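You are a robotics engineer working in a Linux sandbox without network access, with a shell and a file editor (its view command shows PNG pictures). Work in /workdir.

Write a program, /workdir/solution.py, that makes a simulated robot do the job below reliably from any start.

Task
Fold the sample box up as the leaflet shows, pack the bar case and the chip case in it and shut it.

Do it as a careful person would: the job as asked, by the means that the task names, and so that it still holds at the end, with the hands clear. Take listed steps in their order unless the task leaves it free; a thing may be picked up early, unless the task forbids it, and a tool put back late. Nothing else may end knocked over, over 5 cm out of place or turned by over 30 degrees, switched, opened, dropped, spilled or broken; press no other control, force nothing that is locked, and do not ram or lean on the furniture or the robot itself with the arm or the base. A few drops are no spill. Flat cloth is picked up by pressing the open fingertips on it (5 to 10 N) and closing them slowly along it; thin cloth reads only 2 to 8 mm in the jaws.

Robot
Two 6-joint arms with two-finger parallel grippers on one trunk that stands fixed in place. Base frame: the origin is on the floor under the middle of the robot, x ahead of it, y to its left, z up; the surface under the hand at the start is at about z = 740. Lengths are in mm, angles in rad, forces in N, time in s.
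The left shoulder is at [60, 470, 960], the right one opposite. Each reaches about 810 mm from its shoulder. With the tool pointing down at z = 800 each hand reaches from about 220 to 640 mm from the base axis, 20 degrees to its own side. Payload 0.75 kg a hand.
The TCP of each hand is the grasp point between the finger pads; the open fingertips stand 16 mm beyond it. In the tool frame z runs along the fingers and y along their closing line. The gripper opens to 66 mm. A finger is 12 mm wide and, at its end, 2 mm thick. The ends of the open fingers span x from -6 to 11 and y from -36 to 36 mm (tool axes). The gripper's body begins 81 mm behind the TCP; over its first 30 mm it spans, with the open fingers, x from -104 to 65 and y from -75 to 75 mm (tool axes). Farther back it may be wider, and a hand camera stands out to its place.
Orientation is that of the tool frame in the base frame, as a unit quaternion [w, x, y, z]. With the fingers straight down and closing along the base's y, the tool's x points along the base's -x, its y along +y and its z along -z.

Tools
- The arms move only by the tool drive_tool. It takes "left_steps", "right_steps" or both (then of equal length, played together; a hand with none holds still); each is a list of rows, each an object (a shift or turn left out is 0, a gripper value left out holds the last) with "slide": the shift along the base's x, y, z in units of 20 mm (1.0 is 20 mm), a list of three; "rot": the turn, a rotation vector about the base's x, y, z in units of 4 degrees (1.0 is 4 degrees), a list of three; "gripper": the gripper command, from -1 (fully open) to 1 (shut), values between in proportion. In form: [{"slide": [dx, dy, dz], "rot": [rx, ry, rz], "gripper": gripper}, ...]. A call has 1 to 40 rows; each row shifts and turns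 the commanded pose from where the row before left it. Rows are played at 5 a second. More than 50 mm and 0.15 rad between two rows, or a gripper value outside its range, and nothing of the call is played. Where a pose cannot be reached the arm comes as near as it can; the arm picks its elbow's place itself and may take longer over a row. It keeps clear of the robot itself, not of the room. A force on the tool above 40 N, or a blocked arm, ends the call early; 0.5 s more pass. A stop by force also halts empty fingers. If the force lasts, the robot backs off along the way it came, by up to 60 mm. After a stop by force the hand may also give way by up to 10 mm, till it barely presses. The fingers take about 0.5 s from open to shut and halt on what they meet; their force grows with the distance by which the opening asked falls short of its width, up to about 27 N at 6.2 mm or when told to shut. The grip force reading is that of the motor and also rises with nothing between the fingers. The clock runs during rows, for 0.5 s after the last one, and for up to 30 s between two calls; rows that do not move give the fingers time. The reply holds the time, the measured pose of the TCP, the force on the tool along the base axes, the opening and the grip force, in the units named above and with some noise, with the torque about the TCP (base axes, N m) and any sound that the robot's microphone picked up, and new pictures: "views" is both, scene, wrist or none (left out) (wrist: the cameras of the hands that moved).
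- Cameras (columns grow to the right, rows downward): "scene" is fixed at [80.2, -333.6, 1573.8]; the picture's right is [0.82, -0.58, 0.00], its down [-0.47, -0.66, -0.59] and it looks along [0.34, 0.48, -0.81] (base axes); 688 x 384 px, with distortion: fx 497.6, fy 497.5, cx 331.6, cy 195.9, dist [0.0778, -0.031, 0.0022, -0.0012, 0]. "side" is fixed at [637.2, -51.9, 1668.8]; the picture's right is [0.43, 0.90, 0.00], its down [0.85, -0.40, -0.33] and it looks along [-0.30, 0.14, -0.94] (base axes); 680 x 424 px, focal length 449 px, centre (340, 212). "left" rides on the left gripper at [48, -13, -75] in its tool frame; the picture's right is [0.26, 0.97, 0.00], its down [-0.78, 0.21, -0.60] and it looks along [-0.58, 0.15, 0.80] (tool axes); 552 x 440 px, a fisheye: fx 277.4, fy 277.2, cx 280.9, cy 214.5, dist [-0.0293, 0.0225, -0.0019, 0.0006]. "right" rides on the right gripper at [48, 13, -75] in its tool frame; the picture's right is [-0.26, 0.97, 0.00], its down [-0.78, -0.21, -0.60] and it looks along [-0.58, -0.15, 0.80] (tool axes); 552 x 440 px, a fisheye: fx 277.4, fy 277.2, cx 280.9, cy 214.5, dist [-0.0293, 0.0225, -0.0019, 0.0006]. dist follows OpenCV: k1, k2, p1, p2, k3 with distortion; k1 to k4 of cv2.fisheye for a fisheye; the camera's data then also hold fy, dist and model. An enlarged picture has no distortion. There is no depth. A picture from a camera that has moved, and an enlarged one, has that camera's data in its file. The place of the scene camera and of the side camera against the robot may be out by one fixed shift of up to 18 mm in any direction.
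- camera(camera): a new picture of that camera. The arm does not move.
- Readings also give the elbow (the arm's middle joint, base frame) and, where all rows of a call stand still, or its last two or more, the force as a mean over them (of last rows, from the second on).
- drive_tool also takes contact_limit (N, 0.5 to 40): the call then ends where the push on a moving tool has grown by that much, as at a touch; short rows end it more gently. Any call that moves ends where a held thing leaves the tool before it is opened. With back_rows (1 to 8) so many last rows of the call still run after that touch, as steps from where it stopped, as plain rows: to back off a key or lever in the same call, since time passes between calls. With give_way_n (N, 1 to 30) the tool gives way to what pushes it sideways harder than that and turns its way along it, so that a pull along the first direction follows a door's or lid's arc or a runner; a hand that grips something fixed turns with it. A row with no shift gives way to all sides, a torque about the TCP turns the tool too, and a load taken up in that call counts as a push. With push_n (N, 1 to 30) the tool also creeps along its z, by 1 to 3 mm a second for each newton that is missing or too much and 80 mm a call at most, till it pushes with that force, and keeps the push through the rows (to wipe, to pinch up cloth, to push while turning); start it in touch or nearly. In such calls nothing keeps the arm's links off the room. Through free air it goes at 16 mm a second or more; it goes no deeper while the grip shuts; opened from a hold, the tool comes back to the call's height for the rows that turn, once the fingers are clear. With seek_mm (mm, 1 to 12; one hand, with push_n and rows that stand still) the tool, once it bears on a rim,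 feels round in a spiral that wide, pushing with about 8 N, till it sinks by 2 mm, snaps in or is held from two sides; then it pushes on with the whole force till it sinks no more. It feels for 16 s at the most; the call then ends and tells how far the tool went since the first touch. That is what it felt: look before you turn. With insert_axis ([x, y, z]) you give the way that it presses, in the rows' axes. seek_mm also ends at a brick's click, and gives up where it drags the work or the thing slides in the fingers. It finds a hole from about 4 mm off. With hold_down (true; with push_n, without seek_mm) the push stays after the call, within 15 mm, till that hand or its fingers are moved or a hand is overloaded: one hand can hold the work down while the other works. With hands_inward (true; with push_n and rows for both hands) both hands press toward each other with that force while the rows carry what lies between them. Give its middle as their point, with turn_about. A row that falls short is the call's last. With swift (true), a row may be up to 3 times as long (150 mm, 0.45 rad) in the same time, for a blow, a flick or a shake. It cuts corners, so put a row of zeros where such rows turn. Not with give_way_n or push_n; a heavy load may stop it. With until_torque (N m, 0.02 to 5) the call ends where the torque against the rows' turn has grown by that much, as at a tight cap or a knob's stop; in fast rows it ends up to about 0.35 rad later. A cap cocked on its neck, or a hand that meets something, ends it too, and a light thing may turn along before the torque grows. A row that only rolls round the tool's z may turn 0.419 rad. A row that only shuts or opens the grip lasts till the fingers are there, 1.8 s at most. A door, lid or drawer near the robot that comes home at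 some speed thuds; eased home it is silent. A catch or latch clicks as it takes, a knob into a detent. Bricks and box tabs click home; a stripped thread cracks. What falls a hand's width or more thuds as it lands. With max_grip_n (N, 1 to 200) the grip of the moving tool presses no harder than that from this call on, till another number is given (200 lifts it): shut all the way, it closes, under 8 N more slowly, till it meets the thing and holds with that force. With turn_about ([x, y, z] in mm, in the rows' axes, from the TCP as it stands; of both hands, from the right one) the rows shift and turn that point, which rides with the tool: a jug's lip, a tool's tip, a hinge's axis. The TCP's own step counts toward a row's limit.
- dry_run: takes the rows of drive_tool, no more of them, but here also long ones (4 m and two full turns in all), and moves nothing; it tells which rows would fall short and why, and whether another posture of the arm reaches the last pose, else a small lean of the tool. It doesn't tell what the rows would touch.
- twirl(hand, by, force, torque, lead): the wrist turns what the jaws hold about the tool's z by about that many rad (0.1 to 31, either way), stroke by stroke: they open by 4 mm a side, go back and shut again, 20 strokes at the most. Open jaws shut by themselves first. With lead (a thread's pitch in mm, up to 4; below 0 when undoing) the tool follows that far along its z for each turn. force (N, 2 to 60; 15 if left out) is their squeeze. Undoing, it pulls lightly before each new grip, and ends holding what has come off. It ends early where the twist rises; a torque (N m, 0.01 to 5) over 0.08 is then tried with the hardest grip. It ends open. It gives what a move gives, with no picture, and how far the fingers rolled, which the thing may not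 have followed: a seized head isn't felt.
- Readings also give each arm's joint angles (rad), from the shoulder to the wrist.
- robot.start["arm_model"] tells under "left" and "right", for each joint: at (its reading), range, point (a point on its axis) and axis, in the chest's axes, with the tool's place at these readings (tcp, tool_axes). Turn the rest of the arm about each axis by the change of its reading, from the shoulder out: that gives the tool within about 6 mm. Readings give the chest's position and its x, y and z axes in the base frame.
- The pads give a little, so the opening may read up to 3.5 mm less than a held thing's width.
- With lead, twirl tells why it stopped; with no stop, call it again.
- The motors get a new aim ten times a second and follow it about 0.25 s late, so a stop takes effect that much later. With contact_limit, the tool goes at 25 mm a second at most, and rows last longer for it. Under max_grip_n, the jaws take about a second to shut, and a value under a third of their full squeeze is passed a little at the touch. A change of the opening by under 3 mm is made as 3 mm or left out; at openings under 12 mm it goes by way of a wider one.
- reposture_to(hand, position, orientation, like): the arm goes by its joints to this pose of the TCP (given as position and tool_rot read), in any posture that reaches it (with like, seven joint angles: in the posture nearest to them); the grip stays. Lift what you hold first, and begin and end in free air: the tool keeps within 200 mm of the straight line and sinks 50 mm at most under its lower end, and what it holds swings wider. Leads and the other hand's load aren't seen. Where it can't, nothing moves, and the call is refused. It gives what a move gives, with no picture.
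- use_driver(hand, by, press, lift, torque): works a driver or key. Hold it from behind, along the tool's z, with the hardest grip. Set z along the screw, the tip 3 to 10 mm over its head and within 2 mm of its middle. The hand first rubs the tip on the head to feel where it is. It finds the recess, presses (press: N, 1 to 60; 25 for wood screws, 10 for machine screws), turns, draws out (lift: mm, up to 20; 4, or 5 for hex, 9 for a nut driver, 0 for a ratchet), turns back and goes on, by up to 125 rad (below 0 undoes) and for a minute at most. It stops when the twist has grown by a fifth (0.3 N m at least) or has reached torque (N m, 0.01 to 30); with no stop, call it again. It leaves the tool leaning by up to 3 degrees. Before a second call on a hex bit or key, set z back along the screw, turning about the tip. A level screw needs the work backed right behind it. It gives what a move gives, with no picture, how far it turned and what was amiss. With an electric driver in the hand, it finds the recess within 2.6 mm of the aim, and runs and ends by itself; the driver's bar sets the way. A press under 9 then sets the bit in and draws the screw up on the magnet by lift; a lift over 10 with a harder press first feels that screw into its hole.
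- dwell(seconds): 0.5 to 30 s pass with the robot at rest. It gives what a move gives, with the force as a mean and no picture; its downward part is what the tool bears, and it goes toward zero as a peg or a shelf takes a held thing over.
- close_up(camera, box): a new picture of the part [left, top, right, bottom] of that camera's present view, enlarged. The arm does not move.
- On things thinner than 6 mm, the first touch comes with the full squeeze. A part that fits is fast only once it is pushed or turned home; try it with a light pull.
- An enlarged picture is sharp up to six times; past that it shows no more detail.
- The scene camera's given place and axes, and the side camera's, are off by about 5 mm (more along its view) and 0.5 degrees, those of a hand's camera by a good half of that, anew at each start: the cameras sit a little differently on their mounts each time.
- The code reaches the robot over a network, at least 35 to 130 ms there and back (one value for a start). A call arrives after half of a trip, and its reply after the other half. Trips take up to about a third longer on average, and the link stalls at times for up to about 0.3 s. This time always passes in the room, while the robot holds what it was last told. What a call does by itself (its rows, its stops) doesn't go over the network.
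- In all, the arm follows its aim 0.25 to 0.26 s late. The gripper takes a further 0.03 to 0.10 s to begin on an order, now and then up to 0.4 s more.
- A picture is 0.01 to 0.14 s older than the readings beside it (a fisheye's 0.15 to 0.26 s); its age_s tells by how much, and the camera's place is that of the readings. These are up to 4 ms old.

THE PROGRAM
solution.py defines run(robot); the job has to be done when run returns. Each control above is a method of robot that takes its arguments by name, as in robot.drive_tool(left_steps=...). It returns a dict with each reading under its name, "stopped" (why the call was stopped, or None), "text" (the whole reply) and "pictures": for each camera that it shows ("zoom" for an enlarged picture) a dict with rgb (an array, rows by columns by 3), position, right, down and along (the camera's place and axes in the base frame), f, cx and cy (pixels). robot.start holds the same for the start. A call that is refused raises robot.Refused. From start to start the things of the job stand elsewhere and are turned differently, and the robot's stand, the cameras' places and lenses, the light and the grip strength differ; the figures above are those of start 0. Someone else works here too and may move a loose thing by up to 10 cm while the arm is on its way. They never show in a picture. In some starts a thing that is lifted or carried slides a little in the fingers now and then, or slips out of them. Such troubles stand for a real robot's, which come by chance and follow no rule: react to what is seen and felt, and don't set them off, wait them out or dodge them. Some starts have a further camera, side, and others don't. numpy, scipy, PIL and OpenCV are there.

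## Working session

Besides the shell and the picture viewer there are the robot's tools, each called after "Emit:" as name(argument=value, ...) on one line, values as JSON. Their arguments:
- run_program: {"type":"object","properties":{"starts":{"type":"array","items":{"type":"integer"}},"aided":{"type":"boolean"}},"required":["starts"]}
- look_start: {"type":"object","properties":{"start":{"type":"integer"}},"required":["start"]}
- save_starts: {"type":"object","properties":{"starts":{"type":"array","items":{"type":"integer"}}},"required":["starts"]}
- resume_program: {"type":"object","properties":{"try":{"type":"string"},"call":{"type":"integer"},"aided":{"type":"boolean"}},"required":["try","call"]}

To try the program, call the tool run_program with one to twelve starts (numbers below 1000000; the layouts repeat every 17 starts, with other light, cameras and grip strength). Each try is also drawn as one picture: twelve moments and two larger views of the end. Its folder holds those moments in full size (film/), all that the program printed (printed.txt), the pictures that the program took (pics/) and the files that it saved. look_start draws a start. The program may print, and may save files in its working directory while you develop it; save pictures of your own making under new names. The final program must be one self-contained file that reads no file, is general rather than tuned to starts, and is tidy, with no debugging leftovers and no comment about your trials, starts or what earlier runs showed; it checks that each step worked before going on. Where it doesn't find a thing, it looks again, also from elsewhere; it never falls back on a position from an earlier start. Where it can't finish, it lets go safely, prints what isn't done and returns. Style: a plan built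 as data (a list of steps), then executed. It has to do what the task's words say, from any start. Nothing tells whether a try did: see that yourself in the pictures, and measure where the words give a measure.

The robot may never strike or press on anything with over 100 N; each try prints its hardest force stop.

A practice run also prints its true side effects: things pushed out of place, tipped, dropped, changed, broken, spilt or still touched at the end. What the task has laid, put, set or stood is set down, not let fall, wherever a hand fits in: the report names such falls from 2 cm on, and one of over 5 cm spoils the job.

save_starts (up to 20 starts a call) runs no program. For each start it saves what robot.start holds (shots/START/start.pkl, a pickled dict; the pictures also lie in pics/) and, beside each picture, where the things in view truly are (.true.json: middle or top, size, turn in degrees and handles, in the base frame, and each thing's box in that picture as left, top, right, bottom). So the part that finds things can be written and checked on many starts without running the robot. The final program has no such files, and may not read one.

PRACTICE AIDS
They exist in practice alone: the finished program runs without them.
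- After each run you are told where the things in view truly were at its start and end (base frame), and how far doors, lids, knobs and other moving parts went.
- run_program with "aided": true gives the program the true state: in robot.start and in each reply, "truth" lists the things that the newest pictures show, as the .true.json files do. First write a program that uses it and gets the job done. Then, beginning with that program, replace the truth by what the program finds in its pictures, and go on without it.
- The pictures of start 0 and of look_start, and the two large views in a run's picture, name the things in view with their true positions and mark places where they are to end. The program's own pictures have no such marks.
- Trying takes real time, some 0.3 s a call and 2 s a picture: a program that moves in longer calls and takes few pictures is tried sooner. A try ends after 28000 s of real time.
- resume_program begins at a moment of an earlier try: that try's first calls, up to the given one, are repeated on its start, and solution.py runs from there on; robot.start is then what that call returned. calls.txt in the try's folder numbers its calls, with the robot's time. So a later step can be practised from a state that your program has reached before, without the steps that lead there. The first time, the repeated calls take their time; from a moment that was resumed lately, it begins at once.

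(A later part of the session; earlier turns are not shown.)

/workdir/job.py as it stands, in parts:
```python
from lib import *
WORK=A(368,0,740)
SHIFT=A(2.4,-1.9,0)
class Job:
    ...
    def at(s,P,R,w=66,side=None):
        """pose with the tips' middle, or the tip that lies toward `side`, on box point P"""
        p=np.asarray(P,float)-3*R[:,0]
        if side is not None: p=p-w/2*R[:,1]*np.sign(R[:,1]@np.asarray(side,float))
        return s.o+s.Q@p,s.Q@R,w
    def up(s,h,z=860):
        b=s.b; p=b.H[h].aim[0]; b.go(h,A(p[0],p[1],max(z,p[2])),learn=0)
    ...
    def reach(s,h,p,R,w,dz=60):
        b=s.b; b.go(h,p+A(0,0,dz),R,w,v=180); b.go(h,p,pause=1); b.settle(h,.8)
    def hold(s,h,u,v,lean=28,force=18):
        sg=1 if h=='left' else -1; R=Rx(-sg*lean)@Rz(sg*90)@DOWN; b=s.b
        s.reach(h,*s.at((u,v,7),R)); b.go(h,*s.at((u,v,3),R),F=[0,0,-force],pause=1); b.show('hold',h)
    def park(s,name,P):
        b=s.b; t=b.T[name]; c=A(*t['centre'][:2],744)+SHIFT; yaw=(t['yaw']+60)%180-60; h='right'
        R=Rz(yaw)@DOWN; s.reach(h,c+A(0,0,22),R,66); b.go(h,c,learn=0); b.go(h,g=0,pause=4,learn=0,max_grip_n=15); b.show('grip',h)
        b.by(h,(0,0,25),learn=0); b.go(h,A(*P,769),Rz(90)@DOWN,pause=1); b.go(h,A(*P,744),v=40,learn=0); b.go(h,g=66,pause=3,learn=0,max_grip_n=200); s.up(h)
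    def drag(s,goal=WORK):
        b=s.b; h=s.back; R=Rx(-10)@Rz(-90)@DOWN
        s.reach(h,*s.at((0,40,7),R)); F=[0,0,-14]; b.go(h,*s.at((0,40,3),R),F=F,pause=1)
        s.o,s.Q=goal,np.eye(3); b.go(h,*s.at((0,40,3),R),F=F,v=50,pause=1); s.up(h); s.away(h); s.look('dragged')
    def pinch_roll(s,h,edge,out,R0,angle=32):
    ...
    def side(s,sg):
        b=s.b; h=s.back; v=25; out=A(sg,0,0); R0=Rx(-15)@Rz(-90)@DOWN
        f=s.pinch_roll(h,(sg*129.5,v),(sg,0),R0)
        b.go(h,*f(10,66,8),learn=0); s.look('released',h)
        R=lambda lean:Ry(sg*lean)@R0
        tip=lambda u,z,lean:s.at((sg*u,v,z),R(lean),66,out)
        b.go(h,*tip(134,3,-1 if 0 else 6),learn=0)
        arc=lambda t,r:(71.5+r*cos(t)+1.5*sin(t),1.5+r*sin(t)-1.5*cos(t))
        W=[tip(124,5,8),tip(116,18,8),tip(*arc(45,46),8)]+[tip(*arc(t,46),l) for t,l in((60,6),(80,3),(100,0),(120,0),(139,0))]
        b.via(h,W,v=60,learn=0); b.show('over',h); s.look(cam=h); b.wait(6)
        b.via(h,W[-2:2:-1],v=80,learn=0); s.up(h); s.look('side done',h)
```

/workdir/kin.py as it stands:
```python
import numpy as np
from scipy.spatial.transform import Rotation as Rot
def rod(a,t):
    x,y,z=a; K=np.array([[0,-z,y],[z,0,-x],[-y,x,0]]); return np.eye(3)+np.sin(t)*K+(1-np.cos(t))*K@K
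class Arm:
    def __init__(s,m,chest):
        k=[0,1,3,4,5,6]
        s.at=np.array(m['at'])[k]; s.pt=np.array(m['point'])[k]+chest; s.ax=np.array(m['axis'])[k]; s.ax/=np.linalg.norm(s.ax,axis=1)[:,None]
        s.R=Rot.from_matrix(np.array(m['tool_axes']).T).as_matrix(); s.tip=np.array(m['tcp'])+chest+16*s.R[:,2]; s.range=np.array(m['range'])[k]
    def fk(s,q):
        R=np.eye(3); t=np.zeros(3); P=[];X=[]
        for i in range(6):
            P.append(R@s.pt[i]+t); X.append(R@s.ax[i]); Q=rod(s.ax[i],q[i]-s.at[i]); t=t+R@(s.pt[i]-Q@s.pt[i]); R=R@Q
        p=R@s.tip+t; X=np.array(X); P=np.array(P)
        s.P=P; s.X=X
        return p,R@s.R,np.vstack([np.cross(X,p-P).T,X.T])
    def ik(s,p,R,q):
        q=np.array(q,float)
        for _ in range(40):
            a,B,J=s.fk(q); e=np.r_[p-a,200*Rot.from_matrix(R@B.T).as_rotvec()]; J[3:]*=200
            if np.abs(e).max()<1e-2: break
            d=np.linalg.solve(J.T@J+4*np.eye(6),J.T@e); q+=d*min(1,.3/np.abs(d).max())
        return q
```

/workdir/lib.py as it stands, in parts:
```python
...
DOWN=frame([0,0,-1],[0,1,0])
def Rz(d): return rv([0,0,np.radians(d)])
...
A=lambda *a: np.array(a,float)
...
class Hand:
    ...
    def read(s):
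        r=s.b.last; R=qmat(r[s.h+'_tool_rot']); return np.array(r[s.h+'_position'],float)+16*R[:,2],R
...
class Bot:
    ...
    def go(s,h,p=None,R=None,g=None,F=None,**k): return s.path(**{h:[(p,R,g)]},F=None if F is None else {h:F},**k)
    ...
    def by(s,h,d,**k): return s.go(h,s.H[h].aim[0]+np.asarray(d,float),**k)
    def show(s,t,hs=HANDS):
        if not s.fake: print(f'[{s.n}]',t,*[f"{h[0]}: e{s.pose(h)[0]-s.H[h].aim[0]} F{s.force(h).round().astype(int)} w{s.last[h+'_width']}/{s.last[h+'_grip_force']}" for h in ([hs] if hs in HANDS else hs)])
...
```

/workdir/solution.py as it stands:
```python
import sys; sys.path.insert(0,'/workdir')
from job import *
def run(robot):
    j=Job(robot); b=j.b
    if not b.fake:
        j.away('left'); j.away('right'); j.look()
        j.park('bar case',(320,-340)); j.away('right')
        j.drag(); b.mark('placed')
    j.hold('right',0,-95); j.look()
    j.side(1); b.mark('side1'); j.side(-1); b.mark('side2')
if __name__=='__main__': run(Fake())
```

```bash
cd /workdir; cat $(ls -d runs/* | tail -1)/printed.txt
```

```text
      [324.0, 120.0, 741.0] -2.0 0 
[11] grip r: e[ 0.5 -0.   0.6] F[-4 -3  3] w49.5/12.5
STOP stopped in row 1 (right hand): the held thing left the tool; the commanded pose is now the measured one
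STOP stopped in row 9 (left hand): the force on the tool passed its limit at 40 N (the readings are from after the 
     dragged [346.0, 70.0, 741.0] -3.0 0 
=== MARK placed call 30
[33] hold r: e[-0.1 -0.   2.4] F[ 9 11 16] w66.0/0.2
      [346.0, 70.0, 741.0] -3.0 0 
[38] press l: e[-1.2  3.7  1.4] F[ 6 -4 14] w66.0/0.1
[39] pinch l: e[0.1 3.5 1.4] F[-3  5 18] w63.1/7.7
REACH [40] left 507 q5 0.23 lim 0.41 [ 0.9  0.6  1.8 -1.   0.2  0.1]
[40] rolled l: e[-3.2  3.4  1.2] F[ 3 -5 10] w59.8/0.0
      [345.0, 69.0, 741.0] -3.0 0 rs=11
REACH [42] left 424 q5 0.24 lim 0.58 [ 0.9  0.6  1.8 -1.   0.2  0.1]
REACH [43] left 481 q5 0.28 lim 0.5 [ 0.7  0.7  1.5  0.2  0.6 -1. ]
     released [345.0, 69.0, 741.0] -3.0 0 rs=11
[46] over l: e[8.8 0.2 5.9] F[10 -6  0] w66.0/0.4
      [344.0, 69.0, 741.0] -3.0 0 rfe=-19 rs=126
     side done [344.0, 69.0, 741.0] -3.0 0 rfe=-8 rs=74
=== MARK side1 call 52
CLEAR [54] hands 62 slab -6 table 70
   ! left hand out of reach, approached as far as the arm can: row 3 (row 3: the arm would meet the robot's body; short by 10.0 mm and 0.0 rad)
CLEAR [55] hands 62 slab -6 table 70
CLEAR [56] hands 62 slab -6 table 70
CLEAR [57] hands 62 slab -6 table 70
CLEAR [58] hands 61 slab -7 table 65
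   ! left hand out of reach, approached as far as the arm can: row 1 (row 1: the arm would meet the robot's body; short by 24.0 mm and 0.052 rad)
[58] press l: e[ 4.8 -0.3  4.7] F[ 1 -2 15] w66.0/0.0
CLEAR [59] hands 60 slab -6 table 65
[59] pinch l: e[ 3.4 -0.2  4.5] F[ 2  0 14] w61.6/2.4
CLEAR [60] hands 22 slab -0 table 45
[60] rolled l: e[11.5 -8.8 -0.2] F[-10   9  11] w59.6/0.0
      [344.0, 69.0, 741.0] -3.0 0 rfe=-8 rs=74
     released [344.0, 68.0, 741.0] -3.0 0 rfe=-8 rs=74
CLEAR [65] hands 50 slab -13 table 68
REACH [65] left 383 q5 0.33 lim 0.73 [ 1.1  0.5  2.1  0.1  0.3 -0.7]
CLEAR [66] hands 44 slab -8 table 70
REACH [66] left 434 q5 0.32 lim 0.66 [ 0.9  0.6  1.7  0.3  0.7 -1. ]
[66] over l: e[ 12.3 -14.1  12.1] F[-6  7  1] w65.8/0.2
      [344.0, 68.0, 741.0] -3.0 0 rfe=-8 rs=74
     side done [344.0, 68.0, 741.0] -3.0 0 rfe=-8 rs=74
=== MARK side2 call 72
```

```bash
cd /workdir; python3 - <<'E'
s=open('job.py').read()
s=s.replace("WORK=A(368,0,740)","WORK=A(378,10,740)")
s=s.replace("b.go(h,g=0,pause=4,learn=0,max_grip_n=15); b.show('grip',h)\n        b.by(h,(0,0,25),learn=0); b.go(h,A(*P,769),Rz(90)@DOWN,pause=1); b.go(h,A(*P,744),v=40,learn=0); b.go(h,g=66,pause=3,learn=0,max_grip_n=200); s.up(h)",
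"b.go(h,g=0,pause=4,learn=0,views='wrist'); b.show('grip',h)\n        b.by(h,(0,0,25),v=40,pause=2,learn=0,views='wrist'); b.show('lift',h); b.go(h,A(*P,769),Rz(90)@DOWN,pause=1); b.show('carried',h); b.go(h,A(*P,744),v=40,learn=0); b.go(h,g=66,pause=3,learn=0); s.up(h)")
s=s.replace("b.go(h,*s.at((0,40,3),R),F=F,v=50,pause=1); s.up(h)","b.go(h,*s.at((0,40,3),R),F=F,v=50,pause=1,push_n=10,insert_axis=[0,0,-1]); print(b.last['text'][:300]); b.show('drag',h); s.up(h); b.go(h,pause=1); b.show('up',h)")
s=s.replace("def hold(s,h,u,v,lean=28,force=18):","def hold(s,h,u,v,lean=28,force=18,w=56):").replace("s.reach(h,*s.at((u,v,7),R)); b.go(h,*s.at((u,v,3),R),F","s.reach(h,*s.at((u,v,7),R,w)); b.go(h,*s.at((u,v,3),R,w),F")
s=s.replace("tip(134,3,-1 if 0 else 6)","tip(134,3,3)").replace("tip(124,5,8),tip(116,18,8),tip(*arc(45,46),8)","tip(124,4,4),tip(116,18,6),tip(*arc(45,46),6)")
open('job.py','w').write(s)
E
sed -i "s/j.hold('right',0,-95)/j.hold('right',0,-120)/" solution.py; python3 solution.py
```

```text
=== MARK side1 call 16
=== MARK side2 call 29
```

Emit:
run_program(starts=[13], aided=true)

```text
start 13: the program ran to its end; ended at 117 s after 74 calls; force stops 0; side effects: sample box inner is still touched; picture: runs/024_start13/film.png
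truly, at the start (base frame, mm): sample box middle [324.0, 120.0, 741.0], turned -2.0 degrees; bar case middle [367.0, -175.0, 748.0], turned -153.0 degrees; sample box inside top [324.0, 122.0, 743.0], turned -2.0 degrees; chip case middle [540.0, -120.0, 748.0], turned -175.0 degrees; sample box inner wall middle [320.0, -30.0, 741.0], turned to -0.0 degrees (shut 90.0, open 0.0); sample box wall top middle [321.0, 2.0, 741.0], turned to -0.0 degrees (shut 90.0, open 0.0); sample box front wall middle [322.0, 35.0, 741.0], turned to -0.0 degrees (shut 90.0, open 0.0); sample box left side middle [224.0, 123.0, 741.0], turned to -0.0 degrees (shut 90.0, open 0.0); sample box left front ear middle [221.0, 41.0, 741.0], turned to -0.0 degrees (shut 90.0, open 0.0); sample box right front ear middle [422.0, 35.0, 741.0], turned to -0.0 degrees (shut 90.0, open 0.0); sample box left back ear middle [226.0, 206.0, 741.0], turned to 0.0 degrees (shut 90.0, open 0.0); sample box back wall middle [327.0, 206.0, 741.0], turned to -0.0 degrees (shut 90.0, open 0.0); sample box right side middle [425.0, 117.0, 741.0], turned to -0.0 degrees (shut 90.0, open 0.0); sample box right back ear middle [427.0, 200.0, 741.0], turned to 0.0 degrees (shut 90.0, open 0.0); sample box left lid wing middle [243.0, 292.0, 741.0], turned to 0.0 degrees (shut 90.0, open 0.0); sample box lid middle [330.0, 286.0, 741.0], turned to -0.0 degrees (shut 90.0, open 0.0)
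truly, at the end (base frame, mm): sample box middle [368.0, 29.0, 742.0], turned -4.0 degrees; bar case middle [319.0, -342.0, 748.0], turned -90.0 degrees; sample box inside top [368.0, 31.0, 743.0], turned -4.0 degrees; chip case middle [540.0, -120.0, 748.0], turned -175.0 degrees; sample box wall top middle [359.0, -89.0, 741.0], turned to -0.9 degrees (shut 90.0, open 0.0); sample box inner wall middle [357.0, -121.0, 741.0], turned to 1.0 degrees (shut 90.0, open 0.0); sample box front wall middle [362.0, -56.0, 741.0], turned to -0.0 degrees (shut 90.0, open 0.0); sample box right front ear middle [440.0, -59.0, 770.0], turned to 0.0 degrees (shut 90.0, open 0.0); sample box left front ear middle [285.0, -48.0, 770.0], turned to -0.9 degrees (shut 90.0, open 0.0); sample box left side middle [292.0, 35.0, 770.0], turned to 80.6 degrees (shut 90.0, open 0.0); sample box left back ear middle [297.0, 117.0, 770.0], turned to -0.9 degrees (shut 90.0, open 0.0); sample box right side middle [446.0, 24.0, 770.0], turned to 75.7 degrees (shut 90.0, open 0.0); sample box back wall middle [374.0, 115.0, 742.0], turned to -0.0 degrees (shut 90.0, open 0.0); sample box right back ear middle [452.0, 106.0, 770.0], turned to 0.2 degrees (shut 90.0, open 0.0); sample box left lid wing middle [293.0, 204.0, 742.0], turned to 0.1 degrees (shut 90.0, open 0.0); sample box lid middle [379.0, 195.0, 742.0], turned to 0.1 degrees (shut 90.0, open 0.0)
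truly, parts that move: sample box inner wall turns from 90 (shut) to 0 (open) degrees: -0 at the start, -0 to 1 on the way, 1 at the end; sample box wall top turns from 90 (shut) to 0 (open) degrees: -0 at the start, -0.9 to -0 on the way, -0.9 at the end; sample box front wall turns from 90 (shut) to 0 (open) degrees: -0 at the start, -0.1 to 0.1 on the way, -0 at the end; sample box left side turns from 90 (shut) to 0 (open) degrees: -0 at the start, -0 to 138 on the way, 80.6 at the end; sample box left front ear turns from 90 (shut) to 0 (open) degrees: -0 at the start, -4.4 to -0 on the way, -0.9 at the end; sample box right front ear turns from 90 (shut) to 0 (open) degrees: -0 at the start, -0 to -0 on the way, 0 at the end; sample box left back ear turns from 90 (shut) to 0 (open) degrees: 0 at the start, -4.5 to 0.3 on the way, -0.9 at the end; sample box back wall turns from 90 (shut) to 0 (open) degrees: -0 at the start, -0 to 0.2 on the way, -0 at the end
      [324.0, 120.0, 741.0] -2.0 0 
[10] grip r: e[ 0.3  0.2 -0.5] F[-3 -4  2] w48.8/33.1
[11] lift r: e[ 1.8  0.9 -0.3] F[-1 -1 -5] w48.8/33.4
[12] carried r: e[-0.6  2.4  3.2] F[ 5  4 -4] w48.8/32.9
time_s: 36.0
left_position: [377.7, 69.6, 762.1]
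left_tool_rot: [0.034, 0.678, 0.731, -0.072]
left_wrist_force: [-9.1, 12.9, 12.4]
left_moment: [0.01, -0.42, 0.19]
left_width: 65.6
left_grip_force: 0.1
left_joint angles: [0.846, 0.766, 0.0, 1.431, 0.18, 0.871, -0.761]
left_elbow: [225.9, 282.1, 1135
[24] drag l: e[-2.1 12.4  1.3] F[-9 13 12] w65.6/0.1
[26] up l: e[0.8 0.4 7.2] F[ 3 -3  2] w66.0/0.0
     dragged [370.0, 29.0, 741.0] -5.0 0 
=== MARK placed call 30
[33] hold r: e[0.8 0.2 2.3] F[ 5  4 18] w55.9/0.0
      [370.0, 29.0, 742.0] -5.0 0 
[40] press l: e[-1.4  2.5  1.6] F[-8  8 18] w65.8/0.1
[41] pinch l: e[0.8 2.4 1.7] F[11 -6 22] w62.0/4.9
REACH [42] left 555 q5 0.31 lim 0.24 [ 0.9  0.8  1.6 -0.6  0.3 -0.3]
[42] rolled l: e[-2.8  3.3  1. ] F[  7 -10  10] w59.4/0.1
      [368.0, 30.0, 741.0] -4.0 0 rs=9
REACH [44] left 470 q5 0.32 lim 0.48 [ 0.9  0.7  1.6 -0.7  0.3 -0.3]
     released [368.0, 30.0, 742.0] -4.0 0 rs=9
[48] over l: e[ 5.4 -0.2  4.6] F[ 9 -7 -1] w66.0/0.1
      [367.0, 30.0, 741.0] -4.0 0 rs=130
     side done [367.0, 30.0, 742.0] -4.0 0 rs=76
=== MARK side1 call 54
[60] press l: e[-0.6  4.3  1.8] F[ 6 -5 25] w66.0/0.0
[61] pinch l: e[-1.7  4.3  1.8] F[-3  9 21] w62.0/3.2
[62] rolled l: e[-0.1  3.9  0.6] F[-14  16  27] w60.3/0.1
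      [367.0, 29.0, 741.0] -4.0 0 ls=36 rs=76
     released [367.0, 29.0, 742.0] -4.0 0 ls=14 rs=76
[68] over l: e[-3.6 -0.6  0.7] F[-11  10   5] w66.0/0.1
      [368.0, 29.0, 741.0] -4.0 0 ls=137 rs=76
     side done [368.0, 29.0, 742.0] -4.0 0 ls=81 rs=76
=== MARK side2 call 74
```

```bash
cd /workdir; ls; cat solution.py
```

```text
__pycache__
a.png
b.png
c.png
cal.py
cal2.py
dev.py
job.py
kin.py
lib.py
mont.py
pics
runs
shots
solution.py
start0
stiff.py
t.py
vis.py
import sys; sys.path.insert(0,'/workdir')
from job import *
def run(robot):
    j=Job(robot); b=j.b
    if not b.fake:
        j.away('left'); j.away('right'); j.look()
        j.park('bar case',(320,-340)); j.away('right')
        j.drag(); b.mark('placed')
    j.hold('right',0,-120); j.look()
    j.side(1); b.mark('side1'); j.side(-1); b.mark('side2')
if __name__=='__main__': run(Fake())
```

```bash
cd /workdir; cat lib.py
```

```text
import numpy as np, cv2, pickle, glob
from scipy.spatial.transform import Rotation as Rot
from dev import project
from kin import Arm
np.set_printoptions(precision=1,suppress=True,linewidth=200)
HANDS=('left','right')
def qmat(q): return Rot.from_quat([q[1],q[2],q[3],q[0]]).as_matrix()
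def rv(v): return Rot.from_rotvec(v).as_matrix()
def vec(R): return Rot.from_matrix(R).as_rotvec()
def unit(v):
    v=np.asarray(v,float); return v/np.linalg.norm(v)
def frame(z,y):
    z=unit(z); y=np.asarray(y,float); y=unit(y-z*(y@z)); return np.column_stack([np.cross(y,z),y,z])
DOWN=frame([0,0,-1],[0,1,0])
def Rz(d): return rv([0,0,np.radians(d)])
def Rx(d): return rv([np.radians(d),0,0])
def Ry(d): return rv([0,np.radians(d),0])
A=lambda *a: np.array(a,float)
sin=lambda d:np.sin(np.radians(d)); cos=lambda d:np.cos(np.radians(d))
BAND=A(2.6,18.8,8,2.6,3.4,3.3)/1000
KP=A(150,300,230,70,50,15)
# hand hull (dev only): boxes in the tool frame from the tips
def hull(w):
    B=[((-33,33),(-77,77),(-132,-88)),((36,66),(-28,28),(-112,-84)),((-110,-55),(-23,23),(-152,-103)),((-60,0),(-20,20),(-160,-135)),((-32,32),(-35,35),(-240,-130))]
    for s in(1,-1):
        for a,b in((15,30),(30,50),(50,88)):
            l=min((a+b)/2,60); B.append(((-2-.345*l,8+.21*l),sorted((s*(w/2+.09*l),s*(w/2+2+.4*min(l,50)))),(-b,-a)))
    return np.array(B,float)
def pts(B): return np.concatenate([np.stack(np.meshgrid(*[np.linspace(a,b,int((b-a)/14)+2) for a,b in x]),-1).reshape(-1,3) for x in B])
def gap(B,P):
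    d=np.maximum(B[None,:,:,0]-P[:,None],P[:,None]-B[None,:,:,1]); return (np.linalg.norm(np.maximum(d,0),axis=2)+np.minimum(d.max(2),0)).min()
SLAB=np.array([[(-300,178),(-700,700),(745,830)]],float)
class Hand:
    def __init__(s,b,h):
        s.h=h; s.b=b; s.arm=Arm(b.model[h],A(0,0,960)); s.off=np.zeros(6); s.cmd=s.read(); s.aim=s.pose(); s.sign=np.zeros(6); s.dp=np.zeros(3); s.dr=np.zeros(3); s.w=66
    def pose(s): return s.arm.fk(s.q())[:2]
    def read(s):
        r=s.b.last; R=qmat(r[s.h+'_tool_rot']); return np.array(r[s.h+'_position'],float)+16*R[:,2],R
    def q(s): return s.arm.ik(*s.read(),np.array(s.b.last[s.h+'_joint angles'])[[0,1,3,4,5,6]])+s.off
    def command(s,q,sign,F):
        a=s.arm; p,R,J=a.fk(q); c=p-110*R[:,2]
        g=-np.cross(a.X,c-a.P)[:,2]/1000
        sag=(A(0,-80,-10,50,160,0)*g+A(0,35,-10,0,3,0))/1000
        p,R,_=a.fk(q-s.off+sag+BAND*sign+J[:3].T@F/1000/KP)
        return p+s.dp,rv(s.dr)@R
class Bot:
    """poses are of the fingertips' middle (TCP+16 z)"""
    def __init__(s,robot):
        s.r=robot; s.last=robot.start; s.cams=dict(robot.start.get('pictures',{})); s.n=0; s.states={}; s.mem={}; s.T={}; s.fake=isinstance(robot,Fake)
        s.model=robot.start.get('arm_model') or pickle.load(open('/workdir/runs/013_start13/arm.pkl','rb'))
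        s.H={h:Hand(s,h) for h in HANDS}
        if s.last['time_s']>0:
            for f in sorted(glob.glob('/workdir/runs/*/state.pkl'))[::-1]:
                S=pickle.load(open(f,'rb')).get(s.key())
                if S:
                    S=pickle.loads(S); s.mem=S['mem']; s.n=S['n']; s.T=S['T']
                    for h in HANDS: s.H[h].__dict__.update(S[h])
                    print('resumed from',f,s.n); break
            else: print('NO STATE')
    def key(s): return (*s.last['left_position'],*s.last['right_position'],*s.last['left_joint angles'])
    def mark(s,t):
        s.call('dwell',seconds=.5)
        s.states[s.key()]=pickle.dumps(dict(mem=s.mem,n=s.n,T=s.T,**{h:{k:v for k,v in H.__dict__.items() if k not in('b','arm')} for h,H in s.H.items()}))
        if not s.fake: pickle.dump(s.states,open('state.pkl','wb'))
        print('=== MARK',t,'call',s.n)
    def pose(s,h): return s.H[h].pose()
    def force(s,h): return np.array(s.last[h+'_wrist_force'])
    def call(s,name,**k):
        r=getattr(s.r,name)(**k); s.n+=1; s.cams.update(r.get('pictures',{}))
        if 'left_position' in r: s.last=r
        if r.get('pictures'): s.T={t['name'].replace('sample box ',''):t for t in r.get('truth',[])}|({} if name!='close_up' else s.T)
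        for l in r['text'].split('\n'):
            if any(x in l for x in('short','sound','heard','click','micro')): print('   !',l[:150])
        return r
    def wait(s,t): return s.call('dwell',seconds=t)
    def clear(s,D):
        o={h:[(*s.H[h].aim,None)]*len(next(iter(D.values()))) for h in HANDS}|D; B={h:hull(s.H[h].w) for h in HANDS}; P={h:pts(B[h]) for h in HANDS}; hh=sl=tb=999
        for i in [*range(0,len(o['left']),3),-1]:
            X={h:o[h][i][0]+P[h]@o[h][i][1].T for h in HANDS}
            hh=min(hh,gap(B['left'],(X['right']-o['left'][i][0])@o['left'][i][1]))
            for h in D: sl=min(sl,gap(SLAB,X[h])); tb=min(tb,X[h][:len(pts(B[h][:5])),2].min()-740)
        if hh<12 or sl<8 or tb<10: print(f'CLEAR [{s.n+1}] hands {hh:.0f} slab {sl:.0f} table {tb:.0f}')
    def path(s,left=None,right=None,v=120,w=32,pause=0,learn=1.,F=None,**k):
        """each: list of (p,R[,opening]); None entries keep; F: force to exert {hand:vec}"""
        W={h:x for h,x in(('left',left),('right',right)) if x}
        n=max(map(len,W.values())); cur={h:s.H[h].aim for h in W}; D={h:[] for h in W}
        for i in range(n):
            T={};m=1
            for h in W:
                t=W[h][min(i,len(W[h])-1)]; p=cur[h][0] if t[0] is None else np.asarray(t[0],float); R=cur[h][1] if t[1] is None else t[1]
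                T[h]=(p,vec(R@cur[h][1].T),t[2] if len(t)>2 else None)
                m=max(m,np.linalg.norm(p-cur[h][0])/(v*.2),np.degrees(np.linalg.norm(T[h][1]))/(min(w,32)*.2))
            m=int(np.ceil(m-1e-6))
            for h,(p,r,g) in T.items():
                p0,R0=cur[h]
                if g is not None: s.H[h].w=g
                for j in range(1,m+1): cur[h]=(p0+(p-p0)*j/m,rv(r*j/m)@R0); D[h].append((*cur[h],g))
        s.clear(D); rows={h:[] for h in W}; after={h:[] for h in W}
        for h in W:
            H=s.H[h]; q=H.q(); c=H.cmd; f=np.asarray((F or {}).get(h,np.zeros(3)),float); dmax=0; q5=9; lim=9
            for p,R,g in D[h]:
                q1=H.arm.ik(p,R,q); d=q1-q; q=q1; H.sign=np.where(np.abs(d)>4e-4,np.sign(d),H.sign)
                sg=H.sign
                if f.any():
                    t=H.arm.fk(q)[2][:3].T@f/1000/KP; sg=np.where(np.abs(d)>3e-3,sg,.7*np.clip(t/BAND*2,-1,1))
                c1=H.command(q,sg,f); dmax=max(dmax,np.linalg.norm(p-216*R[:,2]-H.arm.pt[1])); q5=min(q5,abs(q[4])); lim=min(lim,(q-H.arm.range[:,0]).min(),(H.arm.range[:,1]-q).min())
                dp=c1[0]-16*c1[1][:,2]-c[0]+16*c[1][:,2]; dr=vec(c1[1]@c[1].T); k_=min(1,48/max(np.linalg.norm(dp),1e-9),.145/max(np.linalg.norm(dr),1e-9))
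                if k_<1: dp*=k_; dr*=k_; R1=rv(dr)@c[1]; c1=(c[0]-16*c[1][:,2]+dp+16*R1[:,2],R1)
                row={'slide':(dp/20).tolist(),'rot':(np.degrees(dr)/4).tolist()}
                if g is not None: row['gripper']=float(np.clip(1-g/33,-1,1))
                c=c1; rows[h].append(row); after[h].append(c)
            if dmax>590 or q5<.35 or lim<.1: print(f'REACH [{s.n+1}]',h,round(dmax),'q5',round(q5,2),'lim',round(lim,2),q)
            rows[h]+=[{'slide':[0,0,0]}]*pause; after[h]+=[c]*pause
        N=len(next(iter(rows.values())))
        for a in range(0,N,40):
            kk=dict(k)
            if a+40<N: kk.pop('views',None)
            if s.fake: s.r.aim={h:(s.H[h],D[h][min(a+39,len(D[h])-1)]) for h in W}
            r=s.call('drive_tool',**{h+'_steps':rows[h][a:a+40] for h in W},**kk)
            if r['stopped']:
                print('STOP',r['stopped'][:110])
                for H in s.H.values(): H.cmd=H.read(); H.aim=H.pose()
                return False
            for h in W: s.H[h].cmd=after[h][min(a+39,N-1)]
        for h in W:
            H=s.H[h]; H.aim=cur[h]; p,R=H.pose()
            if learn and h not in (F or {}): H.dp+=learn*np.clip(H.aim[0]-p,-8,8); H.dr+=learn*.5*vec(H.aim[1]@R.T)
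        return True
    def go(s,h,p=None,R=None,g=None,F=None,**k): return s.path(**{h:[(p,R,g)]},F=None if F is None else {h:F},**k)
    def via(s,h,W,F=None,**k): return s.path(**{h:W},F=None if F is None else {h:F},**k)
    def settle(s,h,tol=1.,n=3):
        for i in range(n):
            if np.linalg.norm(s.pose(h)[0]-s.H[h].aim[0])<tol: break
            s.go(h,learn=.6)
    def by(s,h,d,**k): return s.go(h,s.H[h].aim[0]+np.asarray(d,float),**k)
    def show(s,t,hs=HANDS):
        if not s.fake: print(f'[{s.n}]',t,*[f"{h[0]}: e{s.pose(h)[0]-s.H[h].aim[0]} F{s.force(h).round().astype(int)} w{s.last[h+'_width']}/{s.last[h+'_grip_force']}" for h in ([hs] if hs in HANDS else hs)])
    def angles(s,t=''):
        if s.fake: return
        T=s.T; b=T.get('sample box',{})
        print('    ',t,b.get('centre'),b.get('yaw'),b.get('tilt'),' '.join(f"{''.join(w[0] for w in k.split()) if k!='lid' else k}={v['now']:.0f}" for k,v in sorted(T.items()) if 'now' in v and abs(v['now'])>1.5))
    def zoom(s,cam,P,w=50):
        c=s.cams[cam]; q=project(c,P); H,W=c['rgb'].shape[:2]; a=w*W/H
        x=np.clip(q[0],a,W-a); y=np.clip(q[1],w,H-w)
        return s.call('close_up',camera=cam,box=[int(x-a),int(y-w),int(x+a),int(y+w)])['pictures']['zoom']
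    def cam(s,cam): return s.call('camera',camera=cam)['pictures'].get(cam)
    def start13(s):
        if s.H['left'].off.any(): return
        s.H['left'].off=A(25.5,7.4,-11.1,-43,-17.6,-18.9)/1000; s.H['right'].off=A(-6.2,1.6,-2.5,-9.2,18.4,-47.3)/1000
        for H in s.H.values(): H.aim=H.pose()
class Fake:
    """perfect follower for offline reach and clearance checks"""
    fake=True
    def __init__(s,start=13):
        s.start=pickle.load(open(f'/workdir/shots/{start}/start.pkl','rb')); s.start['pictures']={}; s.now=dict(s.start,text='',stopped=None)
    def drive_tool(s,**k):
        s.now=dict(s.now)
        for h,(H,(p,R,g)) in s.aim.items():
            q=H.arm.ik(p,R,H.q())-H.off; p,R,_=H.arm.fk(q); x=Rot.from_matrix(R).as_quat()
            s.now.update({h+'_position':list(p-16*R[:,2]),h+'_tool_rot':[x[3],*x[:3]],h+'_joint angles':list(np.insert(q,2,0)),h+'_width':H.w})
        return s.now
    def dwell(s,**k): return s.now
    camera=dwell
```

```bash
cd /workdir; cat job.py; cat kin.py
```

```text
from lib import *
WORK=A(378,10,740)
SHIFT=A(2.4,-1.9,0)
class Job:
    def __init__(s,robot):
        s.b=b=Bot(robot); b.start13(); s.back,s.front='left','right'
        s.o,s.Q=b.mem.get('box',(WORK,np.eye(3)))
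    def look(s,t='',cam='side'):
        b=s.b
        if b.fake: return
        if cam: b.cam(cam)
        T=b.T; b.angles(t)
        if 'sample box' not in T: print('NOT SEEN'); return
        c=A(*T['sample box']['centre']); yaw=T['sample box']['yaw']
        P=[(A(0,0),c[:2])]+[(A(*f),A(*T[n]['pivot'][:2])) for n,f in(('back wall',(0,56.5)),('front wall',(0,-56.5)),('left side',(-71.5,0)),('right side',(71.5,0))) if n in T]
        ax=[np.degrees(np.arctan2(T[n]['axis'][1],T[n]['axis'][0]))+d for n,d in(('back wall',0),('front wall',180),('left side',-90),('right side',90)) if n in T]
        yaw+=np.mean([0]+[(a-yaw+180)%360-180 for a in ax]); Q=Rz(yaw)
        c=np.mean([p-Q[:2,:2]@f for f,p in P],0)
        s.o,s.Q=A(*c,740)+SHIFT+np.cross([0,0,-.0048],A(*c,0)-A(324,120,0)),Rz(yaw-.275); b.mem['box']=s.o,s.Q
    def at(s,P,R,w=66,side=None):
        """pose with the tips' middle, or the tip that lies toward `side`, on box point P"""
        p=np.asarray(P,float)-3*R[:,0]
        if side is not None: p=p-w/2*R[:,1]*np.sign(R[:,1]@np.asarray(side,float))
        return s.o+s.Q@p,s.Q@R,w
    def up(s,h,z=860):
        b=s.b; p=b.H[h].aim[0]; b.go(h,A(p[0],p[1],max(z,p[2])),learn=0)
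    def away(s,h):
        s.up(h); sg=1 if h=='left' else -1; s.b.go(h,A(330,sg*300,900),Rz(-sg*60)@DOWN,v=200)
    def reach(s,h,p,R,w,dz=60):
        b=s.b; b.go(h,p+A(0,0,dz),R,w,v=180); b.go(h,p,pause=1); b.settle(h,.8)
    def hold(s,h,u,v,lean=28,force=18,w=56):
        sg=1 if h=='left' else -1; R=Rx(-sg*lean)@Rz(sg*90)@DOWN; b=s.b
        s.reach(h,*s.at((u,v,7),R,w)); b.go(h,*s.at((u,v,3),R,w),F=[0,0,-force],pause=1); b.show('hold',h)
    def park(s,name,P):
        b=s.b; t=b.T[name]; c=A(*t['centre'][:2],744)+SHIFT; yaw=(t['yaw']+60)%180-60; h='right'
        R=Rz(yaw)@DOWN; s.reach(h,c+A(0,0,22),R,66); b.go(h,c,learn=0); b.go(h,g=0,pause=4,learn=0,views='wrist'); b.show('grip',h)
        b.by(h,(0,0,25),v=40,pause=2,learn=0,views='wrist'); b.show('lift',h); b.go(h,A(*P,769),Rz(90)@DOWN,pause=1); b.show('carried',h); b.go(h,A(*P,744),v=40,learn=0); b.go(h,g=66,pause=3,learn=0); s.up(h)
    def drag(s,goal=WORK):
        b=s.b; h=s.back; R=Rx(-10)@Rz(-90)@DOWN
        s.reach(h,*s.at((0,40,7),R)); F=[0,0,-14]; b.go(h,*s.at((0,40,3),R),F=F,pause=1)
        s.o,s.Q=goal,np.eye(3); b.go(h,*s.at((0,40,3),R),F=F,v=50,pause=1,push_n=10,insert_axis=[0,0,-1]); print(b.last['text'][:300]); b.show('drag',h); s.up(h); b.go(h,pause=1); b.show('up',h); s.away(h); s.look('dragged')
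    def pinch_roll(s,h,edge,out,R0,angle=32):
        """lift the free edge at box point `edge` whose panel runs along `out`"""
        b=s.b; out=A(*out,0); P=A(*edge,3)-64.5*out; ax=np.cross(out,[0,0,1]); F=[0,0,-18]
        f=lambda a,w,dz=0:s.at(P+A(0,0,dz),rv(ax*np.radians(a))@R0,w,-out)
        s.reach(h,*f(-2.4,66,5)); b.go(h,*f(-2.4,66),F=F,pause=1,v=30); b.show('press',h)
        b.go(h,*f(-2.4,64)[:2],60.5,F=F,pause=3); b.show('pinch',h)
        b.via(h,[f(a,63.5)[:2] for a in np.linspace(5,angle,5)],F=F,pause=8); b.show('rolled',h); s.look(cam=h)
        b.go(h,*f(angle,66,2),pause=2,learn=0)
        return f
    def side(s,sg):
        b=s.b; h=s.back; v=25; out=A(sg,0,0); R0=Rx(-15)@Rz(-90)@DOWN
        f=s.pinch_roll(h,(sg*129.5,v),(sg,0),R0)
        b.go(h,*f(10,66,8),learn=0); s.look('released',h)
        R=lambda lean:Ry(sg*lean)@R0
        tip=lambda u,z,lean:s.at((sg*u,v,z),R(lean),66,out)
        b.go(h,*tip(134,3,3),learn=0)
        arc=lambda t,r:(71.5+r*cos(t)+1.5*sin(t),1.5+r*sin(t)-1.5*cos(t))
        W=[tip(124,4,4),tip(116,18,6),tip(*arc(45,46),6)]+[tip(*arc(t,46),l) for t,l in((60,6),(80,3),(100,0),(120,0),(139,0))]
        b.via(h,W,v=60,learn=0); b.show('over',h); s.look(cam=h); b.wait(6)
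        b.via(h,W[-2:2:-1],v=80,learn=0); s.up(h); s.look('side done',h)
import numpy as np
from scipy.spatial.transform import Rotation as Rot
def rod(a,t):
    x,y,z=a; K=np.array([[0,-z,y],[z,0,-x],[-y,x,0]]); return np.eye(3)+np.sin(t)*K+(1-np.cos(t))*K@K
class Arm:
    def __init__(s,m,chest):
        k=[0,1,3,4,5,6]
        s.at=np.array(m['at'])[k]; s.pt=np.array(m['point'])[k]+chest; s.ax=np.array(m['axis'])[k]; s.ax/=np.linalg.norm(s.ax,axis=1)[:,None]
        s.R=Rot.from_matrix(np.array(m['tool_axes']).T).as_matrix(); s.tip=np.array(m['tcp'])+chest+16*s.R[:,2]; s.range=np.array(m['range'])[k]
    def fk(s,q):
        R=np.eye(3); t=np.zeros(3); P=[];X=[]
        for i in range(6):
            P.append(R@s.pt[i]+t); X.append(R@s.ax[i]); Q=rod(s.ax[i],q[i]-s.at[i]); t=t+R@(s.pt[i]-Q@s.pt[i]); R=R@Q
        p=R@s.tip+t; X=np.array(X); P=np.array(P)
        s.P=P; s.X=X
        return p,R@s.R,np.vstack([np.cross(X,p-P).T,X.T])
    def ik(s,p,R,q):
        q=np.array(q,float)
        for _ in range(40):
            a,B,J=s.fk(q); e=np.r_[p-a,200*Rot.from_matrix(R@B.T).as_rotvec()]; J[3:]*=200
            if np.abs(e).max()<1e-2: break
            d=np.linalg.solve(J.T@J+4*np.eye(6),J.T@e); q+=d*min(1,.3/np.abs(d).max())
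        return q
```

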